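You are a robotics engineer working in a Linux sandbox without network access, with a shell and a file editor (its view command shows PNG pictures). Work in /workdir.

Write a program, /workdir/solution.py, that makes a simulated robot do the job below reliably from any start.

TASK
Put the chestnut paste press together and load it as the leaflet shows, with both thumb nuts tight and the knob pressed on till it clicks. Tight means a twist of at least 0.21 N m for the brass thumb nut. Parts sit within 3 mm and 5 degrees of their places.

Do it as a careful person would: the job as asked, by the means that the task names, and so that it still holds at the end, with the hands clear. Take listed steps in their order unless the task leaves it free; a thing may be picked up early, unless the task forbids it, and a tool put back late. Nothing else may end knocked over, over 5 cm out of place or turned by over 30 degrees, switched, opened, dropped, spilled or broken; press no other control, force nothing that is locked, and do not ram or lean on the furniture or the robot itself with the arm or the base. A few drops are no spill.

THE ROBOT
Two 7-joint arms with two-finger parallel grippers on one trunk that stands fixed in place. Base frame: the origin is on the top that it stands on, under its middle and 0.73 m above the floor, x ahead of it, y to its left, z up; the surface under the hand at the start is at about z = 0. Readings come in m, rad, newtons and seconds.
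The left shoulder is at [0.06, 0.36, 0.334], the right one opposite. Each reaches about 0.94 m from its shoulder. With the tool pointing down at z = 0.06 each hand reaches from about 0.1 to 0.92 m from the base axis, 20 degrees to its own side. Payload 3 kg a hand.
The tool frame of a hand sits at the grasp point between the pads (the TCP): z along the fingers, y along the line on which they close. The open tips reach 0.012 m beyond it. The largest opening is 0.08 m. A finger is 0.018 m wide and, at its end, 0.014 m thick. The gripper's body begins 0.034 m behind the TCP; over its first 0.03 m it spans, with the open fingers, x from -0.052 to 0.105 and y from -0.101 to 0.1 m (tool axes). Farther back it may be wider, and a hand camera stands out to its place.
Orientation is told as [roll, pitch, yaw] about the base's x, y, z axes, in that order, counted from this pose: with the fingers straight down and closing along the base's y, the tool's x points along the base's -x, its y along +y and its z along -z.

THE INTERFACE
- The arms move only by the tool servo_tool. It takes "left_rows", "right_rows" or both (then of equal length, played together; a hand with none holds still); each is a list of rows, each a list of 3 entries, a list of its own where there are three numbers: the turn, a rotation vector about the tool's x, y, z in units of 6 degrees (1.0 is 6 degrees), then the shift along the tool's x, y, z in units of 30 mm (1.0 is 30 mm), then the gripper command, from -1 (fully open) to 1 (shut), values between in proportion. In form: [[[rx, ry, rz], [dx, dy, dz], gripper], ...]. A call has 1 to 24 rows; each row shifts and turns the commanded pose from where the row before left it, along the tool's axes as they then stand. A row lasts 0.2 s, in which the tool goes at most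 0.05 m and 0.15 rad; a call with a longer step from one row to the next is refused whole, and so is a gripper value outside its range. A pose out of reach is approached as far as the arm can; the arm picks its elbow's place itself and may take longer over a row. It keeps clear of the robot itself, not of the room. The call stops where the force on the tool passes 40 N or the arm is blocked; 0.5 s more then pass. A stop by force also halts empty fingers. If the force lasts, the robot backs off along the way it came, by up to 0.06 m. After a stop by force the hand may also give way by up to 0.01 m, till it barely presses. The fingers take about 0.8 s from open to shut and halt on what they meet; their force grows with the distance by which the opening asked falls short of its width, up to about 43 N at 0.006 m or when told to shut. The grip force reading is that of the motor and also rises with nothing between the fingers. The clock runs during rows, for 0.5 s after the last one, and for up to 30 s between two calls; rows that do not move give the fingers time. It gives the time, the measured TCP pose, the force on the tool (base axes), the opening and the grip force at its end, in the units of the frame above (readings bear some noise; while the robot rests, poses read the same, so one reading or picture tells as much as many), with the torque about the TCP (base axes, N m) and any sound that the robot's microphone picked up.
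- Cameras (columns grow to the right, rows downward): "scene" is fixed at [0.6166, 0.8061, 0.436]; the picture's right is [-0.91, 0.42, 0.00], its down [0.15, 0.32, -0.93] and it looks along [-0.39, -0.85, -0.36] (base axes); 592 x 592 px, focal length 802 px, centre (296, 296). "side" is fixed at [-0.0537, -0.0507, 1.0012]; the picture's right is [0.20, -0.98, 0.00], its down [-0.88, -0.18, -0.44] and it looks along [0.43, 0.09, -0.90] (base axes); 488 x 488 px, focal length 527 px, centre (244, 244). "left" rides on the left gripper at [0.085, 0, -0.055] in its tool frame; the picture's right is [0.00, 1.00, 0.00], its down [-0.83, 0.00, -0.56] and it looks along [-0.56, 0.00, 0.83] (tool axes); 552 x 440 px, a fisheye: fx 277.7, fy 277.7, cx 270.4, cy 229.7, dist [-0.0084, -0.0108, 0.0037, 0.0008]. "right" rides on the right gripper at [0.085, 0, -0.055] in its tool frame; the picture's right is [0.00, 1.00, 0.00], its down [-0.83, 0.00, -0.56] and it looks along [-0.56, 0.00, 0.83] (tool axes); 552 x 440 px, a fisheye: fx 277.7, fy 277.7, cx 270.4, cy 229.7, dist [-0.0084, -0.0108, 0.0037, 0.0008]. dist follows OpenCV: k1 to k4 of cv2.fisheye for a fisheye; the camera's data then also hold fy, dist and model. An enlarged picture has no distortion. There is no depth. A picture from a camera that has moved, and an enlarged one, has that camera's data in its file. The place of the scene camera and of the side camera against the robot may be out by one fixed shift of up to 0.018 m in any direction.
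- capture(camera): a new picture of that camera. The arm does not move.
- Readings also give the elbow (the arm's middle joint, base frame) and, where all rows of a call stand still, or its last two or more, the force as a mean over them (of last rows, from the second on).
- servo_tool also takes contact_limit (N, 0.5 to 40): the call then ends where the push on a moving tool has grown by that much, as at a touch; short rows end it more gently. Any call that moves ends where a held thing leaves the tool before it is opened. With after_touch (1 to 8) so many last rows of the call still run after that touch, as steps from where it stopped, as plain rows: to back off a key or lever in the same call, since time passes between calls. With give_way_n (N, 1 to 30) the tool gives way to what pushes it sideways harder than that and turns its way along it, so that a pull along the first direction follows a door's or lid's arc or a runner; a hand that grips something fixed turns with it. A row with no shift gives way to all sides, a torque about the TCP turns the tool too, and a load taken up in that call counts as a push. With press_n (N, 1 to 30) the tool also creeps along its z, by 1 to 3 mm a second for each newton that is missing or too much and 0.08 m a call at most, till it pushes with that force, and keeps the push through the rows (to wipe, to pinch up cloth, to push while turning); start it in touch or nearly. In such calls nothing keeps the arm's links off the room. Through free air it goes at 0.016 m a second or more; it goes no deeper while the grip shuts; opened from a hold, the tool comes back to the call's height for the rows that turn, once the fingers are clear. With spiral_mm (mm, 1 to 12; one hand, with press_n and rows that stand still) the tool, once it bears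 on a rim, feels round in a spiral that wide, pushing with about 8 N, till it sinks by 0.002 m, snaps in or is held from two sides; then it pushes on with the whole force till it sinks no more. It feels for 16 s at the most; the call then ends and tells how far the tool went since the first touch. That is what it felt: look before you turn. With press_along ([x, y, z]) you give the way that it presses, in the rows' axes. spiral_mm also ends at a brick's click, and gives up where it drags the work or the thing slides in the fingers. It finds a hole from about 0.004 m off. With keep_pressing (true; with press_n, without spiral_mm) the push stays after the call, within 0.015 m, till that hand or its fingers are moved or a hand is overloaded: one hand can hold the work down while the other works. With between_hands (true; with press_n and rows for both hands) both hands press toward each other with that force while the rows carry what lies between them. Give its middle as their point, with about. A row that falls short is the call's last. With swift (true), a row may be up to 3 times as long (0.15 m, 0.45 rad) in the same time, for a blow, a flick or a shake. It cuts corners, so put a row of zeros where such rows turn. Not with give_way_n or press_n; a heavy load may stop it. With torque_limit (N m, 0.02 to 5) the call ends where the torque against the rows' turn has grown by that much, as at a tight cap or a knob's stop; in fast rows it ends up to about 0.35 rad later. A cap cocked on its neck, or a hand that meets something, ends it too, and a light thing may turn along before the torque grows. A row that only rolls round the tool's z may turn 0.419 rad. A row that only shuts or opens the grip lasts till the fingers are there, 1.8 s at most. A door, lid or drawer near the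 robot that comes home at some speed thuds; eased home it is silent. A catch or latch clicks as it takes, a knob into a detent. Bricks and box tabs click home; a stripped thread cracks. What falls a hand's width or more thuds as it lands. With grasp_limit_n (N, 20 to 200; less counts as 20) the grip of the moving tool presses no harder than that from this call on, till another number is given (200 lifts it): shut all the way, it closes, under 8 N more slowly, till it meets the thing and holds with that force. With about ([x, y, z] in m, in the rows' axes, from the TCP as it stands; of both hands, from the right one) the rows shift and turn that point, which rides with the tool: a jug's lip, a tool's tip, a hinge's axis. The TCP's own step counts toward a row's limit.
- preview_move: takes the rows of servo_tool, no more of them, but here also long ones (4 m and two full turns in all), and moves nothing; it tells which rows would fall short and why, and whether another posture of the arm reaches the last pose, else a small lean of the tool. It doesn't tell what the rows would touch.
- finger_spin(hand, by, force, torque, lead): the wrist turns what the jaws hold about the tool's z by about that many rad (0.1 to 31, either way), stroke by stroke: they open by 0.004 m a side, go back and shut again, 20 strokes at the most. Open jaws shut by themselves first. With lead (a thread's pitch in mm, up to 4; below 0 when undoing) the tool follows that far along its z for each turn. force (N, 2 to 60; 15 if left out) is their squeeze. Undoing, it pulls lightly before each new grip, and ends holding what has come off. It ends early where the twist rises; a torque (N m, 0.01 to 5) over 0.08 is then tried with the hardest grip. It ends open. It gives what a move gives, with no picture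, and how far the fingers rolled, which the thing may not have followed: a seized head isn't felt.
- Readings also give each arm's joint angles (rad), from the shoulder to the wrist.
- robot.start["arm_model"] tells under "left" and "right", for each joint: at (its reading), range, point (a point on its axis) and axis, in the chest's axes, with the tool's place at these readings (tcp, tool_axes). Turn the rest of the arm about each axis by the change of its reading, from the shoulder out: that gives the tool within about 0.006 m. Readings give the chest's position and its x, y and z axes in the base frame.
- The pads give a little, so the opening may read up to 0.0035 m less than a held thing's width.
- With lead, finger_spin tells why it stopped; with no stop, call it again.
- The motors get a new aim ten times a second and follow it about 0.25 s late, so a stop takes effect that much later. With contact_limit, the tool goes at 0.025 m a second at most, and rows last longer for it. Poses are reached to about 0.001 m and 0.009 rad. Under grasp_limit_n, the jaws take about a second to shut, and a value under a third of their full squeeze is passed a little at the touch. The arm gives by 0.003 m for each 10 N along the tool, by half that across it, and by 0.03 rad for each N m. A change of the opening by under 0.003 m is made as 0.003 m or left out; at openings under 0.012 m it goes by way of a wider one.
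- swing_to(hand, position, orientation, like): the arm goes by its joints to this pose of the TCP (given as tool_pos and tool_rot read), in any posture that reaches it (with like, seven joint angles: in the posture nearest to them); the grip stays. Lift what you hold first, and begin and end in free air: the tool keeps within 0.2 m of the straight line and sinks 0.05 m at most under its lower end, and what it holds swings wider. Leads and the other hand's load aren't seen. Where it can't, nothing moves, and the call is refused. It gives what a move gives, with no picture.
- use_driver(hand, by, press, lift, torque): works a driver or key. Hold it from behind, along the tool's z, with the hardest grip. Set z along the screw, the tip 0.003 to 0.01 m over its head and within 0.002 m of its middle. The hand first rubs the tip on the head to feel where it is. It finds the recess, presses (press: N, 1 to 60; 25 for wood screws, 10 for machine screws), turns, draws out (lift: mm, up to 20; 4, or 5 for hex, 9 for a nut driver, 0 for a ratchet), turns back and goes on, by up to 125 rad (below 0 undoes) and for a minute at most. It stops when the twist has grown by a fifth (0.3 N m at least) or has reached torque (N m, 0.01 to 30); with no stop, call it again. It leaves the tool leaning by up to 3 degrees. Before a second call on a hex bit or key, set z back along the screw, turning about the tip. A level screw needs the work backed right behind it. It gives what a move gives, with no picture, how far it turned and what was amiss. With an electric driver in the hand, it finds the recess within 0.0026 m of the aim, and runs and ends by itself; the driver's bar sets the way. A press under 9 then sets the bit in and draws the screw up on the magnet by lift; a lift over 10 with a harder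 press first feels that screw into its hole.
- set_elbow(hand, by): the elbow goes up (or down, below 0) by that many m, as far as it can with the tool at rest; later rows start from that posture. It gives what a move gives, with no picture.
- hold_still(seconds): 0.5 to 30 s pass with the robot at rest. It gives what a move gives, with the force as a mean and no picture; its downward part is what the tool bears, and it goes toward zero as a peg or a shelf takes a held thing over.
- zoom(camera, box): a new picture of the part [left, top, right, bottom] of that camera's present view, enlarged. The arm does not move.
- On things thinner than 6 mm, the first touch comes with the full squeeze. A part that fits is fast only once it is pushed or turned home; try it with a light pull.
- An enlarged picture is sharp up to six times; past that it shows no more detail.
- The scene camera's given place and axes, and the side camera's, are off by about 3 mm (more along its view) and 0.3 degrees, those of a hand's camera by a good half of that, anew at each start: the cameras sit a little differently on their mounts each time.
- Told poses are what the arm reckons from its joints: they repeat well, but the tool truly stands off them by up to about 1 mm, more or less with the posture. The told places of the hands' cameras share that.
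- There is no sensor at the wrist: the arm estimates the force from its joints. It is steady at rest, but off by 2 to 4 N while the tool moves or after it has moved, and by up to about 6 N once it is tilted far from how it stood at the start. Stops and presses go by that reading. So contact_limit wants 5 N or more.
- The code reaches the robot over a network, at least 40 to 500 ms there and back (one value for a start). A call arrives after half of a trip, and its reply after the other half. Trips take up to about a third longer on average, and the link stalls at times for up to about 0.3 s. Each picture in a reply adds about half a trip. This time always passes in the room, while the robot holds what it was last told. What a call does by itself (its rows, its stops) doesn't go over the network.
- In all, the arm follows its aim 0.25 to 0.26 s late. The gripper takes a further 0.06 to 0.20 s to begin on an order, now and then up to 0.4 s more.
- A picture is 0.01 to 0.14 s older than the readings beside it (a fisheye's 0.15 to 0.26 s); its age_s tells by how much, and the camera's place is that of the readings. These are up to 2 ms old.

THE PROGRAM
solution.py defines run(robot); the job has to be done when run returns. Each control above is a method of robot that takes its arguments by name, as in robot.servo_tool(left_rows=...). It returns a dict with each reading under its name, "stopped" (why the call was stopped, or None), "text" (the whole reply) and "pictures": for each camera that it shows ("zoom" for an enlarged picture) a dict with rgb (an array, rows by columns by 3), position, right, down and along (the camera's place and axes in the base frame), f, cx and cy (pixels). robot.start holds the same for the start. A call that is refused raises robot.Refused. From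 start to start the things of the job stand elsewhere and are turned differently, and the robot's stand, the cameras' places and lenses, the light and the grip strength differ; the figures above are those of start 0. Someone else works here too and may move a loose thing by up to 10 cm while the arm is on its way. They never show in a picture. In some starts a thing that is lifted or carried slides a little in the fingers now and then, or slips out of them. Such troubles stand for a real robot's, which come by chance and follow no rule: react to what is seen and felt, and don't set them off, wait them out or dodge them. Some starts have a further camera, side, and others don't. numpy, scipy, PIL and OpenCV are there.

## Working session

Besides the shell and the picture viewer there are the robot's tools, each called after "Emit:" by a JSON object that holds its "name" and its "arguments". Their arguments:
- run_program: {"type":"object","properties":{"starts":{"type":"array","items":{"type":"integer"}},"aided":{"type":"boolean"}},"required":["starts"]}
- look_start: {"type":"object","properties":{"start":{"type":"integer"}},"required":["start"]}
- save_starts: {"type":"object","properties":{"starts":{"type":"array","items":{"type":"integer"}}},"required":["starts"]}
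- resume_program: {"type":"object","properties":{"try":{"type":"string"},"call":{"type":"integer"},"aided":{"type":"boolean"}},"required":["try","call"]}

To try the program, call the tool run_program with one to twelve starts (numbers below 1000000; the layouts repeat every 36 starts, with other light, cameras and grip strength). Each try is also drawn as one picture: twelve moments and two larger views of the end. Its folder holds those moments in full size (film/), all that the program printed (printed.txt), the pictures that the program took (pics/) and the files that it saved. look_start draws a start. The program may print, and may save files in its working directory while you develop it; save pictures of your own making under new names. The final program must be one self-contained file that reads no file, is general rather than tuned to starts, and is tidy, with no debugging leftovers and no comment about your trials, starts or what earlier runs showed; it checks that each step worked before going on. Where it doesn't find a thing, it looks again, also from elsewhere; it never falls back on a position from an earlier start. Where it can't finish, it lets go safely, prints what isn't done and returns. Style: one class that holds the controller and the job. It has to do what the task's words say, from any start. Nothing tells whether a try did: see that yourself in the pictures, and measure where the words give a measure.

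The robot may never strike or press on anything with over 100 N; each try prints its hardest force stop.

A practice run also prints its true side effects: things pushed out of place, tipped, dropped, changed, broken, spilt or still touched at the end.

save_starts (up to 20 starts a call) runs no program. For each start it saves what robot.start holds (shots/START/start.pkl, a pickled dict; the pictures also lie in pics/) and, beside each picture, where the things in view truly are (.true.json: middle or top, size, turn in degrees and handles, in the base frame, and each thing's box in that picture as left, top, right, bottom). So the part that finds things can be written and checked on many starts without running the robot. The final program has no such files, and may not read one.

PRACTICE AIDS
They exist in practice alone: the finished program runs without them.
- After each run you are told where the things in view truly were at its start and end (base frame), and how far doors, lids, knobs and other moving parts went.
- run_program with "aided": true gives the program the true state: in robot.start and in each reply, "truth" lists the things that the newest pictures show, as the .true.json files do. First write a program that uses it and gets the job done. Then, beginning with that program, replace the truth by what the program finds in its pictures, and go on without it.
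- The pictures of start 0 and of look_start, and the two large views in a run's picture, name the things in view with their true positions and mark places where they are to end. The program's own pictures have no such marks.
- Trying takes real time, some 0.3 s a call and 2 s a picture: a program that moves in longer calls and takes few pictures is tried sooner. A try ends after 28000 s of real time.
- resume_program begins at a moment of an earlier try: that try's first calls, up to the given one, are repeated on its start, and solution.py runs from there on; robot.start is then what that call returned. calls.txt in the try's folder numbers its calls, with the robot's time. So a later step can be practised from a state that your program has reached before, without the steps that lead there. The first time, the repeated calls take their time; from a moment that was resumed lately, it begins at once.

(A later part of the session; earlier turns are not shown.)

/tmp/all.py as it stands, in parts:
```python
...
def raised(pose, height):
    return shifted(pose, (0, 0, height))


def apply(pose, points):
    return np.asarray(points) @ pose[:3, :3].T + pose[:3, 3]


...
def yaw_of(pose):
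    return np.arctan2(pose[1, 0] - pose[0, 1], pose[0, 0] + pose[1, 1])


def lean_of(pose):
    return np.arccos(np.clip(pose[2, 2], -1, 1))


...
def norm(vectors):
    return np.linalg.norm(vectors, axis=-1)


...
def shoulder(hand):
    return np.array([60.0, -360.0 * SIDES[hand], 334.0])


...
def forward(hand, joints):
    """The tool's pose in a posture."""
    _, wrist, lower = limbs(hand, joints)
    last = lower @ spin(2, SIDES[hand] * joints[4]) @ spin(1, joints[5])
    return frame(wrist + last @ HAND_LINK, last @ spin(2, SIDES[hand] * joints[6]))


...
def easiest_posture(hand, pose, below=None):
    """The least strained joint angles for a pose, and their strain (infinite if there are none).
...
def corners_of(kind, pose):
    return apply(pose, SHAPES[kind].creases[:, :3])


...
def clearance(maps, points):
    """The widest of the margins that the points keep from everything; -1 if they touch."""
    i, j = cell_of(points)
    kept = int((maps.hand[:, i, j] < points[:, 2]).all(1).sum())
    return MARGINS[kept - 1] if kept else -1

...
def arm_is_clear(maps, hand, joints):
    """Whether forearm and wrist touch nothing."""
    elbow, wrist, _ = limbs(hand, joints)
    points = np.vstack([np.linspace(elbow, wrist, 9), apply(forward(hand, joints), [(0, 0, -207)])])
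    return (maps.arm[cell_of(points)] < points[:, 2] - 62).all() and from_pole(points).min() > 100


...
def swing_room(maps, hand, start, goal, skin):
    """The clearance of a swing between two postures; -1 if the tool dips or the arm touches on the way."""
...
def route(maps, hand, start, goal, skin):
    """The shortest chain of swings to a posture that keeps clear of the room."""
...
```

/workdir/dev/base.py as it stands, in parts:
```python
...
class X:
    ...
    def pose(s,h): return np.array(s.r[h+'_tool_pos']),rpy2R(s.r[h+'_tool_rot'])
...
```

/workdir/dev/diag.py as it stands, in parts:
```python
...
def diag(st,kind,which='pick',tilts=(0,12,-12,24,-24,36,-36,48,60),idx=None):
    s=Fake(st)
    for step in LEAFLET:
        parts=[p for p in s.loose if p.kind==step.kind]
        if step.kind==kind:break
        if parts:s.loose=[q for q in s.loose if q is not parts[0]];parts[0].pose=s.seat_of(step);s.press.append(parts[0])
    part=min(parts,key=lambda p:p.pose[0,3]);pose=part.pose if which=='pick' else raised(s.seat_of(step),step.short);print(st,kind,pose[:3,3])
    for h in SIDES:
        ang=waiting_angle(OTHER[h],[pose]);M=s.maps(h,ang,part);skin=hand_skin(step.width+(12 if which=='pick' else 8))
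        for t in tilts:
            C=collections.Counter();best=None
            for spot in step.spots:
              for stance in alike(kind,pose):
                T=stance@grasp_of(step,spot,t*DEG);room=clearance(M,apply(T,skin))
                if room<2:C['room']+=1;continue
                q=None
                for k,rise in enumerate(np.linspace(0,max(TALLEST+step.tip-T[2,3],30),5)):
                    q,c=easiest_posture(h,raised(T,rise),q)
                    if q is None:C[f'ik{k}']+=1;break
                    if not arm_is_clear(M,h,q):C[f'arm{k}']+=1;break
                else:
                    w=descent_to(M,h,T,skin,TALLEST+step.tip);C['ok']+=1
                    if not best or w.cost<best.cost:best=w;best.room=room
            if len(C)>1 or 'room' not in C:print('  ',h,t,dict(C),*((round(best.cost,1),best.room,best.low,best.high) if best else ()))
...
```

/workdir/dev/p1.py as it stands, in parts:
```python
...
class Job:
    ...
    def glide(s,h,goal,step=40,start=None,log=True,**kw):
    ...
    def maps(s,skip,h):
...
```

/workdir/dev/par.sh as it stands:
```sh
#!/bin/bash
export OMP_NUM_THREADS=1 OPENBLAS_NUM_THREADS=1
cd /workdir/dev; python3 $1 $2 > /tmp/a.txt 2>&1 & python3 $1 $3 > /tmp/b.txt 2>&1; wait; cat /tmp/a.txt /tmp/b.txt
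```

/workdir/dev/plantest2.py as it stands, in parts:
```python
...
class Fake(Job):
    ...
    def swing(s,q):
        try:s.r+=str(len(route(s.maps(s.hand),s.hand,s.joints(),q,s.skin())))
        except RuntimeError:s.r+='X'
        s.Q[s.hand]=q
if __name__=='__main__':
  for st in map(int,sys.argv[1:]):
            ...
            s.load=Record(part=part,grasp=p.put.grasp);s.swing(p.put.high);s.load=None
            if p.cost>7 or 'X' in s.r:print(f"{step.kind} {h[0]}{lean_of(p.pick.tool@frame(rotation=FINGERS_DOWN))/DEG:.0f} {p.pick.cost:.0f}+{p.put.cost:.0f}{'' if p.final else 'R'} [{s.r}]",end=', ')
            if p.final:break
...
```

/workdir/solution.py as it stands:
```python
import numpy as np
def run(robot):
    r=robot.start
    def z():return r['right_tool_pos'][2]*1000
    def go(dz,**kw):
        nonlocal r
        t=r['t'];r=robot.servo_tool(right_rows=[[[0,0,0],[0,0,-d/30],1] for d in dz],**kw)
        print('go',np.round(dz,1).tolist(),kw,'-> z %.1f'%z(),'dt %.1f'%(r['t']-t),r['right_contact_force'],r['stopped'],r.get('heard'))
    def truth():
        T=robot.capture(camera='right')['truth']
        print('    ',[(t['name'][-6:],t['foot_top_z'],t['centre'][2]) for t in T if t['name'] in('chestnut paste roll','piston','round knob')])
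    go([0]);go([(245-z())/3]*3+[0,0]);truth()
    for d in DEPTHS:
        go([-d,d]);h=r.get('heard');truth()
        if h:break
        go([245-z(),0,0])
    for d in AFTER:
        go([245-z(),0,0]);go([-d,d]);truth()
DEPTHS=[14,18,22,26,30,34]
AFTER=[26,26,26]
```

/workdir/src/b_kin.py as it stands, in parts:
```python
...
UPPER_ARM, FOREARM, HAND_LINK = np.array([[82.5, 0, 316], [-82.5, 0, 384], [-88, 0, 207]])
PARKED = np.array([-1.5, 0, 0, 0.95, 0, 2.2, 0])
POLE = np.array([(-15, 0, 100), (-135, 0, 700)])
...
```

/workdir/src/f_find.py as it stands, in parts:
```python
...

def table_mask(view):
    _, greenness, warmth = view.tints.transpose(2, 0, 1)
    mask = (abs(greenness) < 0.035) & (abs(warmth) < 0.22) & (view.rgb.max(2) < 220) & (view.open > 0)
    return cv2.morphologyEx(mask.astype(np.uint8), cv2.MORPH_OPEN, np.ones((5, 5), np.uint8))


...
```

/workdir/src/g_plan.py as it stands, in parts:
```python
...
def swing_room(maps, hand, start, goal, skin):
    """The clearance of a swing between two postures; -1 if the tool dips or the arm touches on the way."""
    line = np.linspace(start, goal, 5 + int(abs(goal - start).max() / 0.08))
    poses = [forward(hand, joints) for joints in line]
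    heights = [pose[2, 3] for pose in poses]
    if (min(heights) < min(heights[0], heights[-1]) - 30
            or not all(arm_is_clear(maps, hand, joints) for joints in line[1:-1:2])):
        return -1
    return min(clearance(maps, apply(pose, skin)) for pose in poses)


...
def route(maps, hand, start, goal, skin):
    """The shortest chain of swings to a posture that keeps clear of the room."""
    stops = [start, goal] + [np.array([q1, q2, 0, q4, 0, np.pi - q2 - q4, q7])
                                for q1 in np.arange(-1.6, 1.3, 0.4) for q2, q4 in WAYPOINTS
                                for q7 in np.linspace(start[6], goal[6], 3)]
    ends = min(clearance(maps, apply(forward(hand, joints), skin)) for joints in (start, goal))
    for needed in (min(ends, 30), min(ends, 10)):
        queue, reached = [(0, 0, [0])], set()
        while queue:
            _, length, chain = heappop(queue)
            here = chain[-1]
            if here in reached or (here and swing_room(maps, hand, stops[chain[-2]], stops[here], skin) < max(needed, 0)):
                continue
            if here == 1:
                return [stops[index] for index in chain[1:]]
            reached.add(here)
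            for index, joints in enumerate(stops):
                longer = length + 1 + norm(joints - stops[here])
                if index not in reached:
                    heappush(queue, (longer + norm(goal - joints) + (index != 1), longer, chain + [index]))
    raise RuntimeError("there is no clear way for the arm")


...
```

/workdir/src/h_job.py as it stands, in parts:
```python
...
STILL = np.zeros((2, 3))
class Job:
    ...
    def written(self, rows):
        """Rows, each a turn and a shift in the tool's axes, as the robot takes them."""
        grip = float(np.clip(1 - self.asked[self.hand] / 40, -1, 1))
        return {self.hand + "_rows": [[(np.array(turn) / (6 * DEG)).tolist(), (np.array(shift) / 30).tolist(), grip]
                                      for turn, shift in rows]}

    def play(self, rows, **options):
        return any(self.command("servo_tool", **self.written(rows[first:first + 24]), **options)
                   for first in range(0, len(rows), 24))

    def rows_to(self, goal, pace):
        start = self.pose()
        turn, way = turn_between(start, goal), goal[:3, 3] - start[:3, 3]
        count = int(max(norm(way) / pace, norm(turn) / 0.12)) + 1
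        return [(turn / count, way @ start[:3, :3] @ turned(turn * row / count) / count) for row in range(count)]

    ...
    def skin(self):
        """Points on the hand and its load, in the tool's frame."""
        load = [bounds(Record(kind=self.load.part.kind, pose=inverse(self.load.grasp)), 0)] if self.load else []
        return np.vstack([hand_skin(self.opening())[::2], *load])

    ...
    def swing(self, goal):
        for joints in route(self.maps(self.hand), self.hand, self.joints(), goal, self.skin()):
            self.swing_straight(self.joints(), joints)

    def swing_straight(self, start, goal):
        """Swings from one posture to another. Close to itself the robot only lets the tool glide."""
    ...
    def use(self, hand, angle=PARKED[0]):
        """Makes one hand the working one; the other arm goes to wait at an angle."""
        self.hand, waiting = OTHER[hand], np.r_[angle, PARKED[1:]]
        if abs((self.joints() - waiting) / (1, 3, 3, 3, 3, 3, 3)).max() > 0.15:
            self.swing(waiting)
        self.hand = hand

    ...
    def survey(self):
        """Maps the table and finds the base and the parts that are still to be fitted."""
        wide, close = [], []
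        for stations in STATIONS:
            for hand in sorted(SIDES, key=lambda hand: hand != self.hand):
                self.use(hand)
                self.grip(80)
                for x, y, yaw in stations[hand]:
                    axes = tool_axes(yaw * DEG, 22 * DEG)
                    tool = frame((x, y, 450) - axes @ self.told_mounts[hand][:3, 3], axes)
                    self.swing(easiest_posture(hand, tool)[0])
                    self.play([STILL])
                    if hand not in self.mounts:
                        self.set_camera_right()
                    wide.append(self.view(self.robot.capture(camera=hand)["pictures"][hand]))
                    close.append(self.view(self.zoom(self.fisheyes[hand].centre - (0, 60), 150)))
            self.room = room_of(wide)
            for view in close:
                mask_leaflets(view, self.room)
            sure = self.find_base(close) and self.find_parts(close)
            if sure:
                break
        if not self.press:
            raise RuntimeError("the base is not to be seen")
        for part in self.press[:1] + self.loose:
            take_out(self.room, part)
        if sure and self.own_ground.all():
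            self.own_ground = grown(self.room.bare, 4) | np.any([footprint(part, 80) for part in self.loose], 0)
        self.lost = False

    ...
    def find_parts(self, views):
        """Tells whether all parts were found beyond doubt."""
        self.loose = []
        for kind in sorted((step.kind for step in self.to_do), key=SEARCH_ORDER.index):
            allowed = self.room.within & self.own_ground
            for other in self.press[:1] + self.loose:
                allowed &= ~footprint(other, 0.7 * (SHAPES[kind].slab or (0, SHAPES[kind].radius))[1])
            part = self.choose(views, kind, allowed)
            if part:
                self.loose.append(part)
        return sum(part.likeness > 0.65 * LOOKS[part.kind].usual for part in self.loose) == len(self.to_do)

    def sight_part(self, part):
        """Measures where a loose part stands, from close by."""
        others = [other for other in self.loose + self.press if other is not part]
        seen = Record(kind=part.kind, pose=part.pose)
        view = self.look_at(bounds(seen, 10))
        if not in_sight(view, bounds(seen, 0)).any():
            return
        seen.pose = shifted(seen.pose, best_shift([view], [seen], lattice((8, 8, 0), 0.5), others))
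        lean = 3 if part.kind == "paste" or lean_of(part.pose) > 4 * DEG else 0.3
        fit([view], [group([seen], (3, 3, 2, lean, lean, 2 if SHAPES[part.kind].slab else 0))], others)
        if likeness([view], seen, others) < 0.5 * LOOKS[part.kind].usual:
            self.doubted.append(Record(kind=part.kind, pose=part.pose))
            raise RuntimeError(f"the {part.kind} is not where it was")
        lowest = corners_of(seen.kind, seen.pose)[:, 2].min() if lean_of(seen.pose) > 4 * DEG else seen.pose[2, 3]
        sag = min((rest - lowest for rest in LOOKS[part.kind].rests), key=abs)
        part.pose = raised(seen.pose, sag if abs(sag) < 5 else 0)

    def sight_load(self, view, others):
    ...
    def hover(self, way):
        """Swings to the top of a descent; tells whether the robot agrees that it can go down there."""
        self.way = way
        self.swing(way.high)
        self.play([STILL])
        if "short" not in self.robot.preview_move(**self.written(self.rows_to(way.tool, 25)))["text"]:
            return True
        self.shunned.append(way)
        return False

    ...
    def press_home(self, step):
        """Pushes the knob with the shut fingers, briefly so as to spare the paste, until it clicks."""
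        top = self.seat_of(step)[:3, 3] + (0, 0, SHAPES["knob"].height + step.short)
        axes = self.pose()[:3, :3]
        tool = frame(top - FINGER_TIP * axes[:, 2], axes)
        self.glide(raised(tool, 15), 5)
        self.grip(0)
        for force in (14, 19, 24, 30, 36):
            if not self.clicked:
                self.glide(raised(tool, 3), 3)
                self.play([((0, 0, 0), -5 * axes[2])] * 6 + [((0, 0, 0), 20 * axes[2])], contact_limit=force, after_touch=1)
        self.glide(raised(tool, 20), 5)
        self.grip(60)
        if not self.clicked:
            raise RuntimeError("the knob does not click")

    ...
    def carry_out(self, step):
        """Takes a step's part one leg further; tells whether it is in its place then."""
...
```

```bash
cd /workdir && dev/e <<'EOF'
sub('B',"PARKED = np.array([-1.5, 0, 0, 0.95, 0, 2.2, 0])","PARKED = np.array([-1.5, 0.2, 0, 0.6, 0, 2.34, 0])")
sub('G','''    """The clearance of a swing between two postures; -1 if the tool dips or the arm touches on the way."""
    line = np.linspace(start, goal, 5 + int(abs(goal - start).max() / 0.08))
    poses = [forward(hand, joints) for joints in line]
    heights = [pose[2, 3] for pose in poses]
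    if (min(heights) < min(heights[0], heights[-1]) - 30
            or not all(arm_is_clear(maps, hand, joints) for joints in line[1:-1:2])):
        return -1
    return min(clearance(maps, apply(pose, skin)) for pose in poses)
''','''    """The clearance of a swing between two postures, with some height to spare; -1 if the arm touches."""
    line = np.linspace(start, goal, 5 + int(abs(goal - start).max() / 0.08))
    if not all(arm_is_clear(maps, hand, joints) for joints in line[1:-1:2]):
        return -1
    return min(clearance(maps, apply(raised(forward(hand, joints), -25), skin)) for joints in line)
''')
sub('G','''    """The shortest chain of swings to a posture that keeps clear of the room."""
    stops = [start, goal] + [np.array([q1, q2, 0, q4, 0, np.pi - q2 - q4, q7])
                                for q1 in np.arange(-1.6, 1.3, 0.4) for q2, q4 in WAYPOINTS
                                for q7 in np.linspace(start[6], goal[6], 3)]
    ends = min(clearance(maps, apply(forward(hand, joints), skin)) for joints in (start, goal))
    for needed in (min(ends, 30), min(ends, 10)):
''','''    """The shortest chain of swings to a posture that keeps clear of the room; empty if there is none."""
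    stops = [start, goal] + [np.array([q1, q2, 0, q4, 0, np.pi - q2 - q4, q7])
                             for q1 in np.arange(-1.6, 1.3, 0.4) for q2, q4 in WAYPOINTS
                             for q7 in np.linspace(start[6], goal[6], 3)]
    ends = min(swing_room(maps, hand, joints, joints, skin) for joints in (start, goal))
    for needed in np.unique(np.clip((30, 10, 4), 0, max(ends, 0)))[::-1]:
''')
sub('G',"stops[here], skin) < max(needed, 0)):","stops[here], skin) < needed):")
sub('G','''    raise RuntimeError("there is no clear way for the arm")
''','''    return []
''')
sub('H','''        for joints in route(self.maps(self.hand), self.hand, self.joints(), goal, self.skin()):
            self.swing_straight(self.joints(), joints)
''','''        """Swings to a posture; tells whether there was a clear way."""
        chain = route(self.maps(self.hand), self.hand, self.joints(), goal, self.skin())
        for joints in chain:
            self.swing_straight(self.joints(), joints)
        return bool(chain)
''')
sub('H','''.max() > 0.15:
            self.swing(waiting)
''','''.max() > 0.15 and not self.swing(waiting):
            raise RuntimeError("the other arm can't get out of the way")
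''')
sub('H','''                    self.swing(easiest_posture(hand, tool)[0])
''','''                    if not self.swing(easiest_posture(hand, tool)[0]):
                        raise RuntimeError("there is no clear way for the arm")
''')
sub('H','''        self.swing(way.high)
        self.play([STILL])
        if "short" not in self.robot.preview_move(**self.written(self.rows_to(way.tool, 25)))["text"]:
            return True
''','''        if self.swing(way.high):
            self.play([STILL])
            if "short" not in self.robot.preview_move(**self.written(self.rows_to(way.tool, 25)))["text"]:
                return True
''')
sub('F','''def table_mask(view):''','''def settled(part):
    """A part's pose, brought onto the table or its holder if it was seen close to one of them."""
    lowest = corners_of(part.kind, part.pose)[:, 2].min() if lean_of(part.pose) > 4 * DEG else part.pose[2, 3]
    sag = min((rest - lowest for rest in LOOKS[part.kind].rests), key=abs)
    return raised(part.pose, sag if sag > -5 else 0)


def table_mask(view):''')
sub('H','''        lowest = corners_of(seen.kind, seen.pose)[:, 2].min() if lean_of(seen.pose) > 4 * DEG else seen.pose[2, 3]
        sag = min((rest - lowest for rest in LOOKS[part.kind].rests), key=abs)
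        part.pose = raised(seen.pose, sag if abs(sag) < 5 else 0)
''','''        part.pose = settled(seen)
''')
sub('H','''            if part:
                self.loose.append(part)
        return sum(''','''            if part:
                part.pose = settled(part)
                self.loose.append(part)
        return sum(''')
sub('H','''        """Pushes the knob with the shut fingers, briefly so as to spare the paste, until it clicks."""''','''        """Pushes the knob with the shut fingers, ever deeper until it clicks. The arm's give limits
        the force, and each push is brief so as to spare the paste."""''')
sub('H','''        for force in (14, 19, 24, 30, 36):
            if not self.clicked:
                self.glide(raised(tool, 3), 3)
                self.play([((0, 0, 0), -5 * axes[2])] * 6 + [((0, 0, 0), 20 * axes[2])], contact_limit=force, after_touch=1)
''','''        for depth in (18, 22, 26, 29, 32, 35):
            if not self.clicked:
                self.glide(raised(tool, 3), 3, settle=True)
                self.play([((0, 0, 0), way * depth * axes[2]) for way in (-1, 1)])
''')
sub('dev/plantest2.py','''        try:s.r+=str(len(route(s.maps(s.hand),s.hand,s.joints(),q,s.skin())))
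        except RuntimeError:s.r+='X'
        s.Q[s.hand]=q
''','''        s.r+=str(len(route(s.maps(s.hand),s.hand,s.joints(),q,s.skin())) or 'X')
        s.Q[s.hand]=q;return True
''')
sub('dev/plantest2.py',"p.cost>7 or","p.cost>13 or")
sub('dev/diag.py',"room=clearance(M,apply(T,skin))","room=clearance(M,apply(raised(T,-.8),skin))")
EOF
time dev/par.sh plantest2.py "0 1 2 3 4 5 6 7 8 9" "10 11 12 13 14 15 16 17 18 19"
```

```text
0: 30s
1: 30s
2: cup r12 1+2R [121], 31s
3: shelf l36 2+1R [211], 29s
4: die r48 1+3 [111], nut l24 8+1R [222], 32s
5: cup l12 2+1R [121], 32s
6: shelf l36 3+1R [211], sleeve l0 2+1R [211], nut r12 1+1R [1X1], 69s
7: 21s
8: nut NONE, 26s
9: die l60 4+2 [222], 22s
10: bush l36 4+2 [11], knob NONE, 45s
11: cup NONE, shelf l24 3+1R [11], die l60 2+3 [211], barrel r0 5+1R [122], sleeve l48 1+6 [11], bush r36 4+3 [122], nut NONE, 62s
12: 25s
13: shelf l36 4+1R [211], ring NONE, 26s
14: nut r48 4+2R [11], 30s
15: 19s
16: cup r24 5+1R [22], shelf r0 10+10 [111], ring l48 4+4 [222], knob l48 3+1 [221], 43s
17: die r48 3+2 [111], barrel r48 5+4 [12], paste l36 4+3 [211], piston r48 3+1 [211], 26s
18: shelf l12 4+1R [211], sleeve l0 1+1R [211], 46s
19: cup r24 4+1R [121], nut l12 1+1R [11], 40s
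real	6m3.823s
user	11m17.837s
sys	0m2.737s
```

```bash
cd /workdir/dev && ./py <<'EOF'
from plantest2 import *
for st in range(20):
    s=Fake(st);b=s.press[0].pose
    print(st,'base',b[:2,3],round(yaw_of(b)/DEG),' '.join(f"{p.kind[:3]}({p.pose[0,3]:.0f},{p.pose[1,3]:.0f})" for p in s.loose if p.pose[0,3]>560 or p.pose[0,3]<130 or min(norm(p.pose[:2,3]-shoulder(h)[:2]) for h in SIDES)<230))
EOF
python3 diag.py 10,knob 11,cup 11,cup,put 13,ring 2>&1 | cut -c1-200
```

```text
0 base [181.   6.] 140 cup(152,-158) she(269,281) pis(206,-300) bar(289,365)
1 base [165.  45.] 1 cup(262,-338) die(59,-124) rin(582,-226) pas(178,-186) bar(207,268)
2 base [334. 104.] 24 cup(125,74) rin(78,-192) bar(273,337) nut(576,-246)
3 base [307. 286.] -90 she(234,473) rin(168,179) pas(173,258)
4 base [350.  -2.] 124 pas(251,-336) pis(186,-270) bar(224,274) nut(20,-228)
5 base [ 309. -114.] -88 cup(262,-416) pis(160,-525) bus(171,-196) nut(80,-114) nut(240,-253)
6 base [285. 318.] 3 cup(105,203) she(208,483) rin(85,105)
7 base [294.  70.] 107 she(250,269) die(73,-164) bar(279,350)
8 base [281. 182.] 15 cup(35,143) bar(103,-190) bar(254,430) nut(591,-70)
9 base [314. 192.] 51 die(587,-79) rin(69,-88) bus(154,-196)
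10 base [298. 200.] -81 she(263,389) bus(80,-47) nut(142,-191) kno(594,-59)
11 base [270. 413.] 168 bar(35,129) bus(98,240)
12 base [319. 141.] 4 cup(72,188) she(261,372) rin(124,6) pas(216,253) bar(240,455) kno(151,-237)
13 base [306. 280.] -90 cup(173,170) she(215,472) rin(190,314)
14 base [242. -90.] -87 cup(68,-88) die(216,-271) pis(191,-358) nut(52,-222)
15 base [396. -47.] -92 cup(177,-241) rin(267,-441) bar(219,254)
16 base [293. 149.] -92 cup(79,68) she(275,346) rin(601,-203) bus(197,-280) kno(583,-130)
17 base [306. -20.] -90 die(64,-217) bar(575,-378) pas(90,-16) pis(175,-434) bar(235,252)
18 base [342. 324.] 1 cup(44,130) pis(159,168)
19 base [277.  14.] -91 cup(103,37) she(244,232) die(159,-252) bar(251,317) nut(253,-336)
10 knob [594.   -59.     0.25]
11 cup [194.    80.    -0.25]
   left 0 {'ok': 19, 'room': 15, 'ik1': 2} 3.0 30 [ 1.02  0.28 -0.08  2.88 -0.74 -0.03 -0.45] [ 1.12 -0.73  0.01  2.84  0.01  1.03 -1.01]
   left 12 {'ik1': 6, 'ok': 18, 'room': 10, 'ik3': 2} 1.9 30 [ 1.18  0.25 -0.1   2.82 -0.59  0.25 -0.29] [ 1.19 -0.61  0.02  2.74 -0.14  1.17 -0.69]
   left -12 {'ok': 8, 'room': 13, 'ik1': 15} 2.6 14 [ 1.05  0.25  0.11  2.83  0.5   0.25 -2.87] [ 1.08 -0.6  -0.03  2.73  0.12  1.18 -2.52]
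   left 24 {'ik1': 4, 'ok': 15, 'ik2': 5, 'room': 12} 1.9 14 [ 1.22  0.28 -0.05  2.7  -0.3   0.57 -0.15] [ 1.2  -0.43  0.02  2.59 -0.15  1.38 -0.33]
   left -24 {'ik1': 11, 'ok': 6, 'room': 17, 'ik2': 2} 2.4 14 [ 1.07  0.29  0.09  2.69 -0.37  0.58 -3.23] [ 1.56 -0.46 -0.32  2.58 -0.27  1.41 -3.35]
   left 36 {'ik1': 3, 'ok': 10, 'ik2': 2, 'room': 20, 'ik0': 1} 1.3 20 [ 1.24  0.37 -0.04  2.54 -0.17  0.85 -0.09] [ 1.19 -0.26  0.02  2.44 -0.12  1.58 -0.18]
   left 48 {'ik1': 3, 'room': 29, 'ok': 2, 'ik4': 1, 'ik2': 1} 1.3 20 [ 1.25  0.49 -0.03  2.38 -0.16  1.11 -0.08] [ 1.24 -0.11 -0.01  2.32 -0.15  1.75 -0.16]
   right 0 {'ok': 21, 'room': 15} 0.8 30 [ 1.26  0.44  0.01  2.49 -0.02  0.22  0.28] [ 1.28 -0.21 -0.01  2.42 -0.    0.93  0.26]
   right 12 {'ok': 24, 'room': 10, 'ik3': 1, 'ik4': 1} 1.0 30 [ 1.33  0.45 -0.08  2.6  -0.15 -0.12 -2.91] [ 1.3  -0.31 -0.03  2.58 -0.04  0.66 -3.02]
   right -12 {'ok': 15, 'room': 13, 'ik3': 8} 1.0 30 [ 1.33  0.45 -0.07  2.6  -0.09 -0.12  0.18] [ 1.28 -0.31  0.    2.58 -0.03  0.66  0.12]
   right 24 {'ok': 16, 'ik3': 3, 'ik2': 2, 'room': 12, 'ik4': 3} 1.5 14 [1.17 0.52 0.05 2.2  0.18 0.81 0.24] [1.02 0.02 0.19 2.11 0.15 1.4  0.32]
   right -24 {'ok': 8, 'room': 17, 'ik4': 1, 'ik0': 1, 'ik3': 7, 'ik2': 2} 1.8 14 [ 0.97  0.47  0.22  2.36  0.58  0.55 -2.47] [ 1.22 -0.12 -0.08  2.31  0.41  1.15 -2.18]
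   right 36 {'ok': 12, 'ik3': 3, 'room': 20, 'ik4': 1} 1.3 20 [ 1.37  0.57  0.05  2.15 -0.58  0.97 -0.36] [ 1.33  0.06  0.13  2.11 -0.43  1.47 -0.62]
   right 48 {'ik0': 1, 'room': 29, 'ik2': 1, 'ok': 4, 'ik3': 1} 2.5 20 [ 1.18  0.67  0.32  2.06 -0.88  1.26 -0.26] [ 0.73  0.16  0.84  2.08 -0.68  1.63 -0.6 ]
11 cup [270. 413.  18.]
   left 0 {'room': 24, 'ik1': 12}
   left 60 {'room': 34, 'ik1': 1, 'ok': 1} 10.8 2 [-0.79  0.37  0.1   2.7   0.62  1.08  0.08] [-0.77 -0.42 -0.01  2.72  0.51  1.78  0.44]
   right 0 {'room': 26, 'ik0': 10}
   right 60 {'room': 35, 'ik0': 1}
13 ring [190.   314.     0.25]
```

```bash
cd /workdir && dev/e <<'EOF'
sub('T',"        return super().carry_out(step)\n","        if len(LEAFLET)-len(s.to_do)>=ONLY:raise _Enough()\n        return super().carry_out(step)\n")
sub('T',"RESUME=None\n","RESUME=None\nONLY=99\nclass _Enough(Exception):pass\n")
sub('T',"    job.run();job.say(","    try:job.run()\n    except _Enough:pass\n    job.say(")
EOF
sed -i 's/^ONLY=99/ONLY=0/' solution.py; grep -l -i -E "push|drag" dev/*.py runs/0[01]*/solution.py | head; grep -n -i -E "base" runs/01[0-9]*/printed.txt | head -10 | cut -c1-200
```

```text
runs/011_start0/printed.txt:18:left hand would fall short: row 1 (row 1: the arm would meet the other arm; short by 0.01 m and 0.035 rad; no clear posture reaches the last pose from here; it does with
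runs/011_start0/printed.txt:24:left hand would fall short: row 1 (row 1: the arm would meet the other arm; short by 0.011 m and 0.035 rad; no clear posture reaches the last pose from here; it does wit
```

Emit:
{"name": "run_program", "arguments": {"starts": [3,4,5,6,7,8,9,10,11], "aided": true}}

```text
start 3: the program ran to its end; ended at 42 s after 35 calls; force stops 0; side effects: none; picture: runs/033_start3/film.png
truly, at the start (base frame, m): press base middle [0.307, 0.286, 0.089], turned -90.0 degrees; catch cup middle [0.44, 0.239, 0.01], turned 69.0 degrees; barrel shelf middle [0.234, 0.473, 0.019], turned 24.0 degrees; perforated die middle [0.211, -0.037, 0.015], turned 131.0 degrees; red seal ring middle [0.168, 0.179, 0.004], turned 25.0 degrees; clear barrel middle [0.164, 0.068, 0.025], turned -136.0 degrees; chestnut paste roll middle [0.173, 0.258, 0.018], turned 111.0 degrees; piston middle [0.513, -0.081, 0.043], turned -125.0 degrees; long sleeve middle [0.364, 0.498, 0.053], turned -76.0 degrees; long sleeve middle [0.377, 0.444, 0.053], turned -76.0 degrees; top bar middle [0.199, 0.552, 0.02], turned 24.0 degrees; guide bush middle [0.175, -0.141, 0.009], turned -163.0 degrees; brass thumb nut middle [0.41, 0.027, 0.007], turned -92.0 degrees; brass thumb nut middle [0.351, 0.122, 0.007], turned 90.0 degrees; round knob middle [0.246, 0.108, 0.013], turned 63.0 degrees; paste board middle [0.406, 0.115, 0.002], turned -90.0 degrees
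truly, at the end (base frame, m): press base middle [0.307, 0.286, 0.089], turned -90.0 degrees; catch cup middle [0.44, 0.239, 0.01], turned 69.0 degrees; barrel shelf middle [0.234, 0.473, 0.019], turned 24.0 degrees; perforated die middle [0.211, -0.037, 0.015], turned 131.0 degrees; red seal ring middle [0.168, 0.179, 0.004], turned 25.0 degrees; clear barrel middle [0.164, 0.068, 0.025], turned -136.0 degrees; chestnut paste roll middle [0.173, 0.258, 0.018], turned 111.0 degrees; piston middle [0.513, -0.081, 0.043], turned -125.0 degrees; long sleeve middle [0.364, 0.498, 0.053], turned -76.0 degrees; long sleeve middle [0.377, 0.444, 0.053], turned -76.0 degrees; top bar middle [0.199, 0.552, 0.02], turned 24.0 degrees; guide bush middle [0.175, -0.141, 0.009], turned -163.0 degrees; brass thumb nut middle [0.41, 0.027, 0.007], turned -92.0 degrees; brass thumb nut middle [0.351, 0.122, 0.007], turned 90.0 degrees; round knob middle [0.246, 0.108, 0.013], turned 63.0 degrees; spiked wheel middle [0.236, -0.24, 0.008], turned -79.0 degrees
#1 1s   . l get_ready<attempt [383.7 550.7 399.8]  w=80.0 F [-0.3 -1.1 -0.3]   
#2 3s   . r get_ready<attempt [478.4  81.1 401. ]  w=80.0 F [ 0.  -1.3 -1.6]   
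#3 6s   . r swing_straight<swing [ 601.8 -556.7  597.9]  w=80.0 F [-1.5 -1.7 -0.7]   
#4 9s   . r swing_straight<swing [  91.5 -809.2  747. ]  w=80.0 F [ 0.  -0.7  0.1]   
#5 10s   . l grip<free_hand [383.7 550.9 399.8]  w=80.0 F [ 0.  -1.2 -0.5]   
#6 11s   . l grip<survey [383.7 550.9 399.8]  w=80.0 F [ 0.2 -1.1 -0.4]   
#7 13s   . l swing_straight<swing [419.2 520.6 366.9]  w=80.0 F [ 0.9 -0.3 -0.6]   
#8 14s   . l survey<advance [419.  520.7 366.8]  w=80.0 F [ 0.8 -0.3 -0.8]   
#12 17s   . l swing_straight<swing [509.4 181.4 367.1]  w=80.0 F [ 1.2 -0.6 -1.3]   
#13 19s   . l survey<advance [509.  180.  367.1]  w=80.0 F [ 1.3 -0.4 -1.3]   
#16 22s   . l swing_straight<swing [278.8 141.  366.5]  w=80.0 F [ 0.7 -0.7  0.3]   
#17 23s   . l survey<advance [279.2 140.9 366.6]  w=80.0 F [ 0.8 -0.6  0.2]   
#20 26s   . l swing_straight<swing [466.  520.  602.1]  w=80.0 F [ 1.6 -1.6 -0.1]   
#21 29s   . l swing_straight<swing [ 91.7 808.6 746.8]  w=80.0 F [ 0.5 -1.2 -0.1]   
#22 30s   . r grip<survey [  91.9 -808.4  746.9]  w=80.0 F [-1.8  0.  -0.4]   
#23 34s   . r swing_straight<swing [ 417.5 -478.6  366.2]  w=80.0 F [-2.9 -1.5 -0.1]   
#24 34s   . r survey<advance [ 417.7 -479.1  366.6]  w=80.0 F [-2.8 -2.   1.4]   
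#28 37s   . r swing_straight<swing [ 507.8 -177.9  367.4]  w=80.0 F [-3.3 -2.5  0.1]   
#29 38s   . r survey<advance [ 507.9 -179.3  367.3]  w=80.0 F [-1.1 -2.4 -0.4]   
#32 41s   . r swing_straight<swing [ 277.6 -139.   366.5]  w=80.0 F [-1.1  0.6  0.1]   
#33 42s   . r survey<advance [ 277.8 -139.   366.5]  w=80.0 F [-1.1  0.6  0.1]   
#35 42s SURVEY cpu 37 base [306.6 285. ] 90 shelf(233,473):0.76 bar(198,552):0.81 ring(167,179):0.93 die(211,-37):0.75 paste(173,258):0.85 bush(174,-141):0.93 nut(351,121):0.83 nut(410,27):0.82 knob(246,108):0.70 piston(511,-82):0.68 sleeve(364,497):0.77 sleeve(377,442):0.75 cup(440,238):0.72 barrel(163,68):0.53
#35 42s ===== cup
#35 42s END cpu 38

start 4: the program ran to its end; ended at 48 s after 35 calls; force stops 0; side effects: none; picture: runs/033_start4/film.png
truly, at the start (base frame, m): press base middle [0.35, -0.002, 0.089], turned 124.0 degrees; catch cup middle [0.167, -0.013, 0.01], turned -8.0 degrees; barrel shelf middle [0.236, 0.189, 0.019], turned 8.0 degrees; perforated die middle [0.3, -0.443, 0.015], turned -78.0 degrees; red seal ring middle [0.326, -0.275, 0.004], turned -160.0 degrees; clear barrel middle [0.266, -0.176, 0.025], turned 16.0 degrees; chestnut paste roll middle [0.251, -0.336, 0.018], turned 110.0 degrees; piston middle [0.186, -0.27, 0.043], turned 106.0 degrees; long sleeve middle [0.382, 0.236, 0.053], turned -113.0 degrees; long sleeve middle [0.36, 0.185, 0.053], turned -113.0 degrees; top bar middle [0.224, 0.274, 0.02], turned 8.0 degrees; guide bush middle [0.523, -0.443, 0.009], turned -168.0 degrees; brass thumb nut middle [0.539, -0.273, 0.007], turned -114.0 degrees; brass thumb nut middle [0.02, -0.228, 0.007], turned 10.0 degrees; round knob middle [0.433, -0.258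, 0.013], turned 42.0 degrees; press leaflet middle [0.59, 0.007, 0.133], turned -88.0 degrees
truly, at the end (base frame, m): press base middle [0.35, -0.002, 0.089], turned 124.0 degrees; catch cup middle [0.167, -0.013, 0.01], turned -8.0 degrees; barrel shelf middle [0.236, 0.189, 0.019], turned 8.0 degrees; perforated die middle [0.3, -0.443, 0.015], turned -78.0 degrees; red seal ring middle [0.326, -0.275, 0.004], turned -160.0 degrees; clear barrel middle [0.266, -0.176, 0.025], turned 16.0 degrees; chestnut paste roll middle [0.251, -0.336, 0.018], turned 110.0 degrees; piston middle [0.186, -0.27, 0.043], turned 106.0 degrees; long sleeve middle [0.382, 0.236, 0.053], turned -113.0 degrees; long sleeve middle [0.36, 0.185, 0.053], turned -113.0 degrees; top bar middle [0.224, 0.274, 0.02], turned 8.0 degrees; guide bush middle [0.523, -0.443, 0.009], turned -168.0 degrees; brass thumb nut middle [0.539, -0.273, 0.007], turned -114.0 degrees; brass thumb nut middle [0.02, -0.228, 0.007], turned 10.0 degrees; round knob middle [0.433, -0.258, 0.013], turned 42.0 degrees; paste board middle [0.406, -0.185, 0.002], turned -90.0 degrees
#1 1s   . l get_ready<attempt [539.8  46.7 400. ]  w=79.9 F [-0.2 -0.6 -1.8]   
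#2 3s   . r get_ready<attempt [ 490.1 -457.7  400.5]  w=79.9 F [ 1.2  0.  -1. ]   
#3 6s   . r swing_straight<swing [ 386.9 -739.4  611.6]  w=79.9 F [ 0.7 -0.2  0.1]   
#4 8s   . r swing_straight<swing [  91.3 -807.4  748.1]  w=79.9 F [ 0.2 -0.2  0. ]   
#5 9s   . l grip<free_hand [539.8  46.6 399.9]  w=79.9 F [-0.3 -0.2 -1.7]   
#6 10s   . l grip<survey [539.8  46.6 399.9]  w=79.9 F [-0.3 -0.2 -1.7]   
#7 14s   . l swing_straight<swing [419.5 520.8 366.7]  w=79.9 F [-1.7  0.1  0. ]   
#8 15s   . l survey<advance [418.4 520.9 366.9]  w=79.9 F [-1.8  0.2  0. ]   
#12 19s   . l swing_straight<swing [508.8 179.4 366.4]  w=79.9 F [ 0.4  1.3 -0.2]   
#13 20s   . l survey<advance [508.9 180.8 366.5]  w=79.9 F [ 0.2  1.  -0.2]   
#16 23s   . l swing_straight<swing [278.7 140.6 366.8]  w=79.9 F [-1.6  1.1  0.6]   
#17 24s   . l survey<advance [278.6 140.5 366.8]  w=79.9 F [-1.5  1.   0.5]   
#20 28s   . l swing_straight<swing [466.3 519.1 602.3]  w=79.9 F [ 0.1  0.  -1. ]   
#21 31s   . l swing_straight<swing [ 90.7 809.1 746.4]  w=79.9 F [ 0.3  0.1 -1.9]   
#22 32s   . r grip<survey [  91.8 -808.2  747.4]  w=79.9 F [ 0.2  0.7 -1.2]   
#23 36s   . r swing_straight<swing [ 418.2 -479.   367.3]  w=79.9 F [-0.3 -1.1  0.3]   
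#24 37s   . r survey<advance [ 418.2 -479.   367. ]  w=79.9 F [-0.1 -0.9  0.3]   
#28 41s   . r swing_straight<swing [ 508.1 -179.5  367.2]  w=79.9 F [0.2 0.4 0.6]   
#29 43s   . r survey<advance [ 508.1 -179.5  367.2]  w=79.9 F [0.1 0.5 0.7]   
#32 46s   . r swing_straight<swing [ 277.1 -139.2  366.9]  w=79.9 F [-0.2  0.1  0.5]   
#33 47s   . r survey<advance [ 277.6 -139.1  366.9]  w=79.9 F [-0.1  0.3  0.7]   
#35 47s SURVEY cpu 37 base [349.6  -1.6] 124 shelf(236,189):0.59 bar(224,274):0.66 ring(325,-274):0.93 die(298,-443):0.67 paste(250,-335):0.85 bush(522,-443):0.89 nut(538,-273):0.84 nut(19,-227):0.77 knob(432,-258):0.78 piston(185,-269):0.67 sleeve(360,185):0.66 sleeve(382,237):0.65 cup(167,-13):0.64 barrel(265,-176):0.49
#35 47s ===== cup
#35 47s END cpu 37

start 5: the program ran to its end; ended at 49 s after 35 calls; force stops 0; side effects: none; picture: runs/033_start5/film.png
truly, at the start (base frame, m): press base middle [0.309, -0.114, 0.089], turned -88.0 degrees; catch cup middle [0.262, -0.416, 0.01], turned 125.0 degrees; barrel shelf middle [0.242, 0.073, 0.019], turned 22.0 degrees; perforated die middle [0.427, -0.197, 0.015], turned 178.0 degrees; red seal ring middle [0.309, -0.31, 0.004], turned 128.0 degrees; clear barrel middle [0.507, -0.382, 0.025], turned -1.0 degrees; chestnut paste roll middle [0.192, -0.059, 0.018], turned -72.0 degrees; piston middle [0.16, -0.525, 0.043], turned -111.0 degrees; long sleeve middle [0.366, 0.194, 0.053], turned -86.0 degrees; long sleeve middle [0.37, 0.138, 0.053], turned -86.0 degrees; top bar middle [0.209, 0.153, 0.02], turned 22.0 degrees; guide bush middle [0.171, -0.196, 0.009], turned 67.0 degrees; brass thumb nut middle [0.08, -0.114, 0.007], turned 100.0 degrees; brass thumb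 nut middle [0.24, -0.253, 0.007], turned 78.0 degrees; round knob middle [0.375, -0.437, 0.013], turned 64.0 degrees; press leaflet middle [0.582, -0.076, 0.133], turned -87.0 degrees
truly, at the end (base frame, m): press base middle [0.309, -0.114, 0.089], turned -88.0 degrees; catch cup middle [0.262, -0.416, 0.01], turned 125.0 degrees; barrel shelf middle [0.242, 0.073, 0.019], turned 22.0 degrees; perforated die middle [0.427, -0.197, 0.015], turned 178.0 degrees; red seal ring middle [0.309, -0.31, 0.004], turned 128.0 degrees; clear barrel middle [0.507, -0.382, 0.025], turned -1.0 degrees; chestnut paste roll middle [0.192, -0.059, 0.018], turned -72.0 degrees; piston middle [0.16, -0.525, 0.043], turned -111.0 degrees; long sleeve middle [0.366, 0.194, 0.053], turned -86.0 degrees; long sleeve middle [0.37, 0.138, 0.053], turned -86.0 degrees; top bar middle [0.209, 0.153, 0.02], turned 22.0 degrees; guide bush middle [0.171, -0.196, 0.009], turned 67.0 degrees; brass thumb nut middle [0.08, -0.114, 0.007], turned 100.0 degrees; brass thumb nut middle [0.24, -0.253, 0.007], turned 78.0 degrees; round knob middle [0.375, -0.437, 0.013], turned 64.0 degrees; paste board middle [0.406, -0.285, 0.002], turned -90.0 degrees
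#1 2s   . l get_ready<attempt [559.7  32.7 399.6]  w=79.9 F [-1.4 -1.3 -0.7]   
#2 3s   . r get_ready<attempt [ 549.2 -376.5  400. ]  w=79.9 F [-1.2  3.2  1.1]   
#3 6s   . r swing_straight<swing [ 439.6 -724.5  604.8]  w=79.9 F [ 2.3  1.1 -0.1]   
#4 9s   . r swing_straight<swing [  91.8 -808.8  747.5]  w=79.9 F [ 0.3  0.7 -0.8]   
#5 10s   . l grip<free_hand [559.8  32.7 399.4]  w=79.9 F [-0.9  0.1 -2.4]   
#6 11s   . l grip<survey [559.8  32.7 399.4]  w=79.9 F [-1.   0.1 -2.4]   
#7 14s   . l swing_straight<swing [419.8 520.3 366.2]  w=79.9 F [-0.8  0.4 -0.7]   
#8 16s   . l survey<advance [418.8 520.6 366.3]  w=79.9 F [-1.7  0.  -0.5]   
#12 19s   . l swing_straight<swing [508.6 181.9 366.6]  w=79.9 F [-1.7  0.7 -1.7]   
#13 21s   . l survey<advance [508.5 180.9 366.8]  w=79.9 F [-0.9  1.6 -1.1]   
#16 24s   . l swing_straight<swing [278.5 140.9 366.5]  w=79.9 F [0.5 2.  0.1]   
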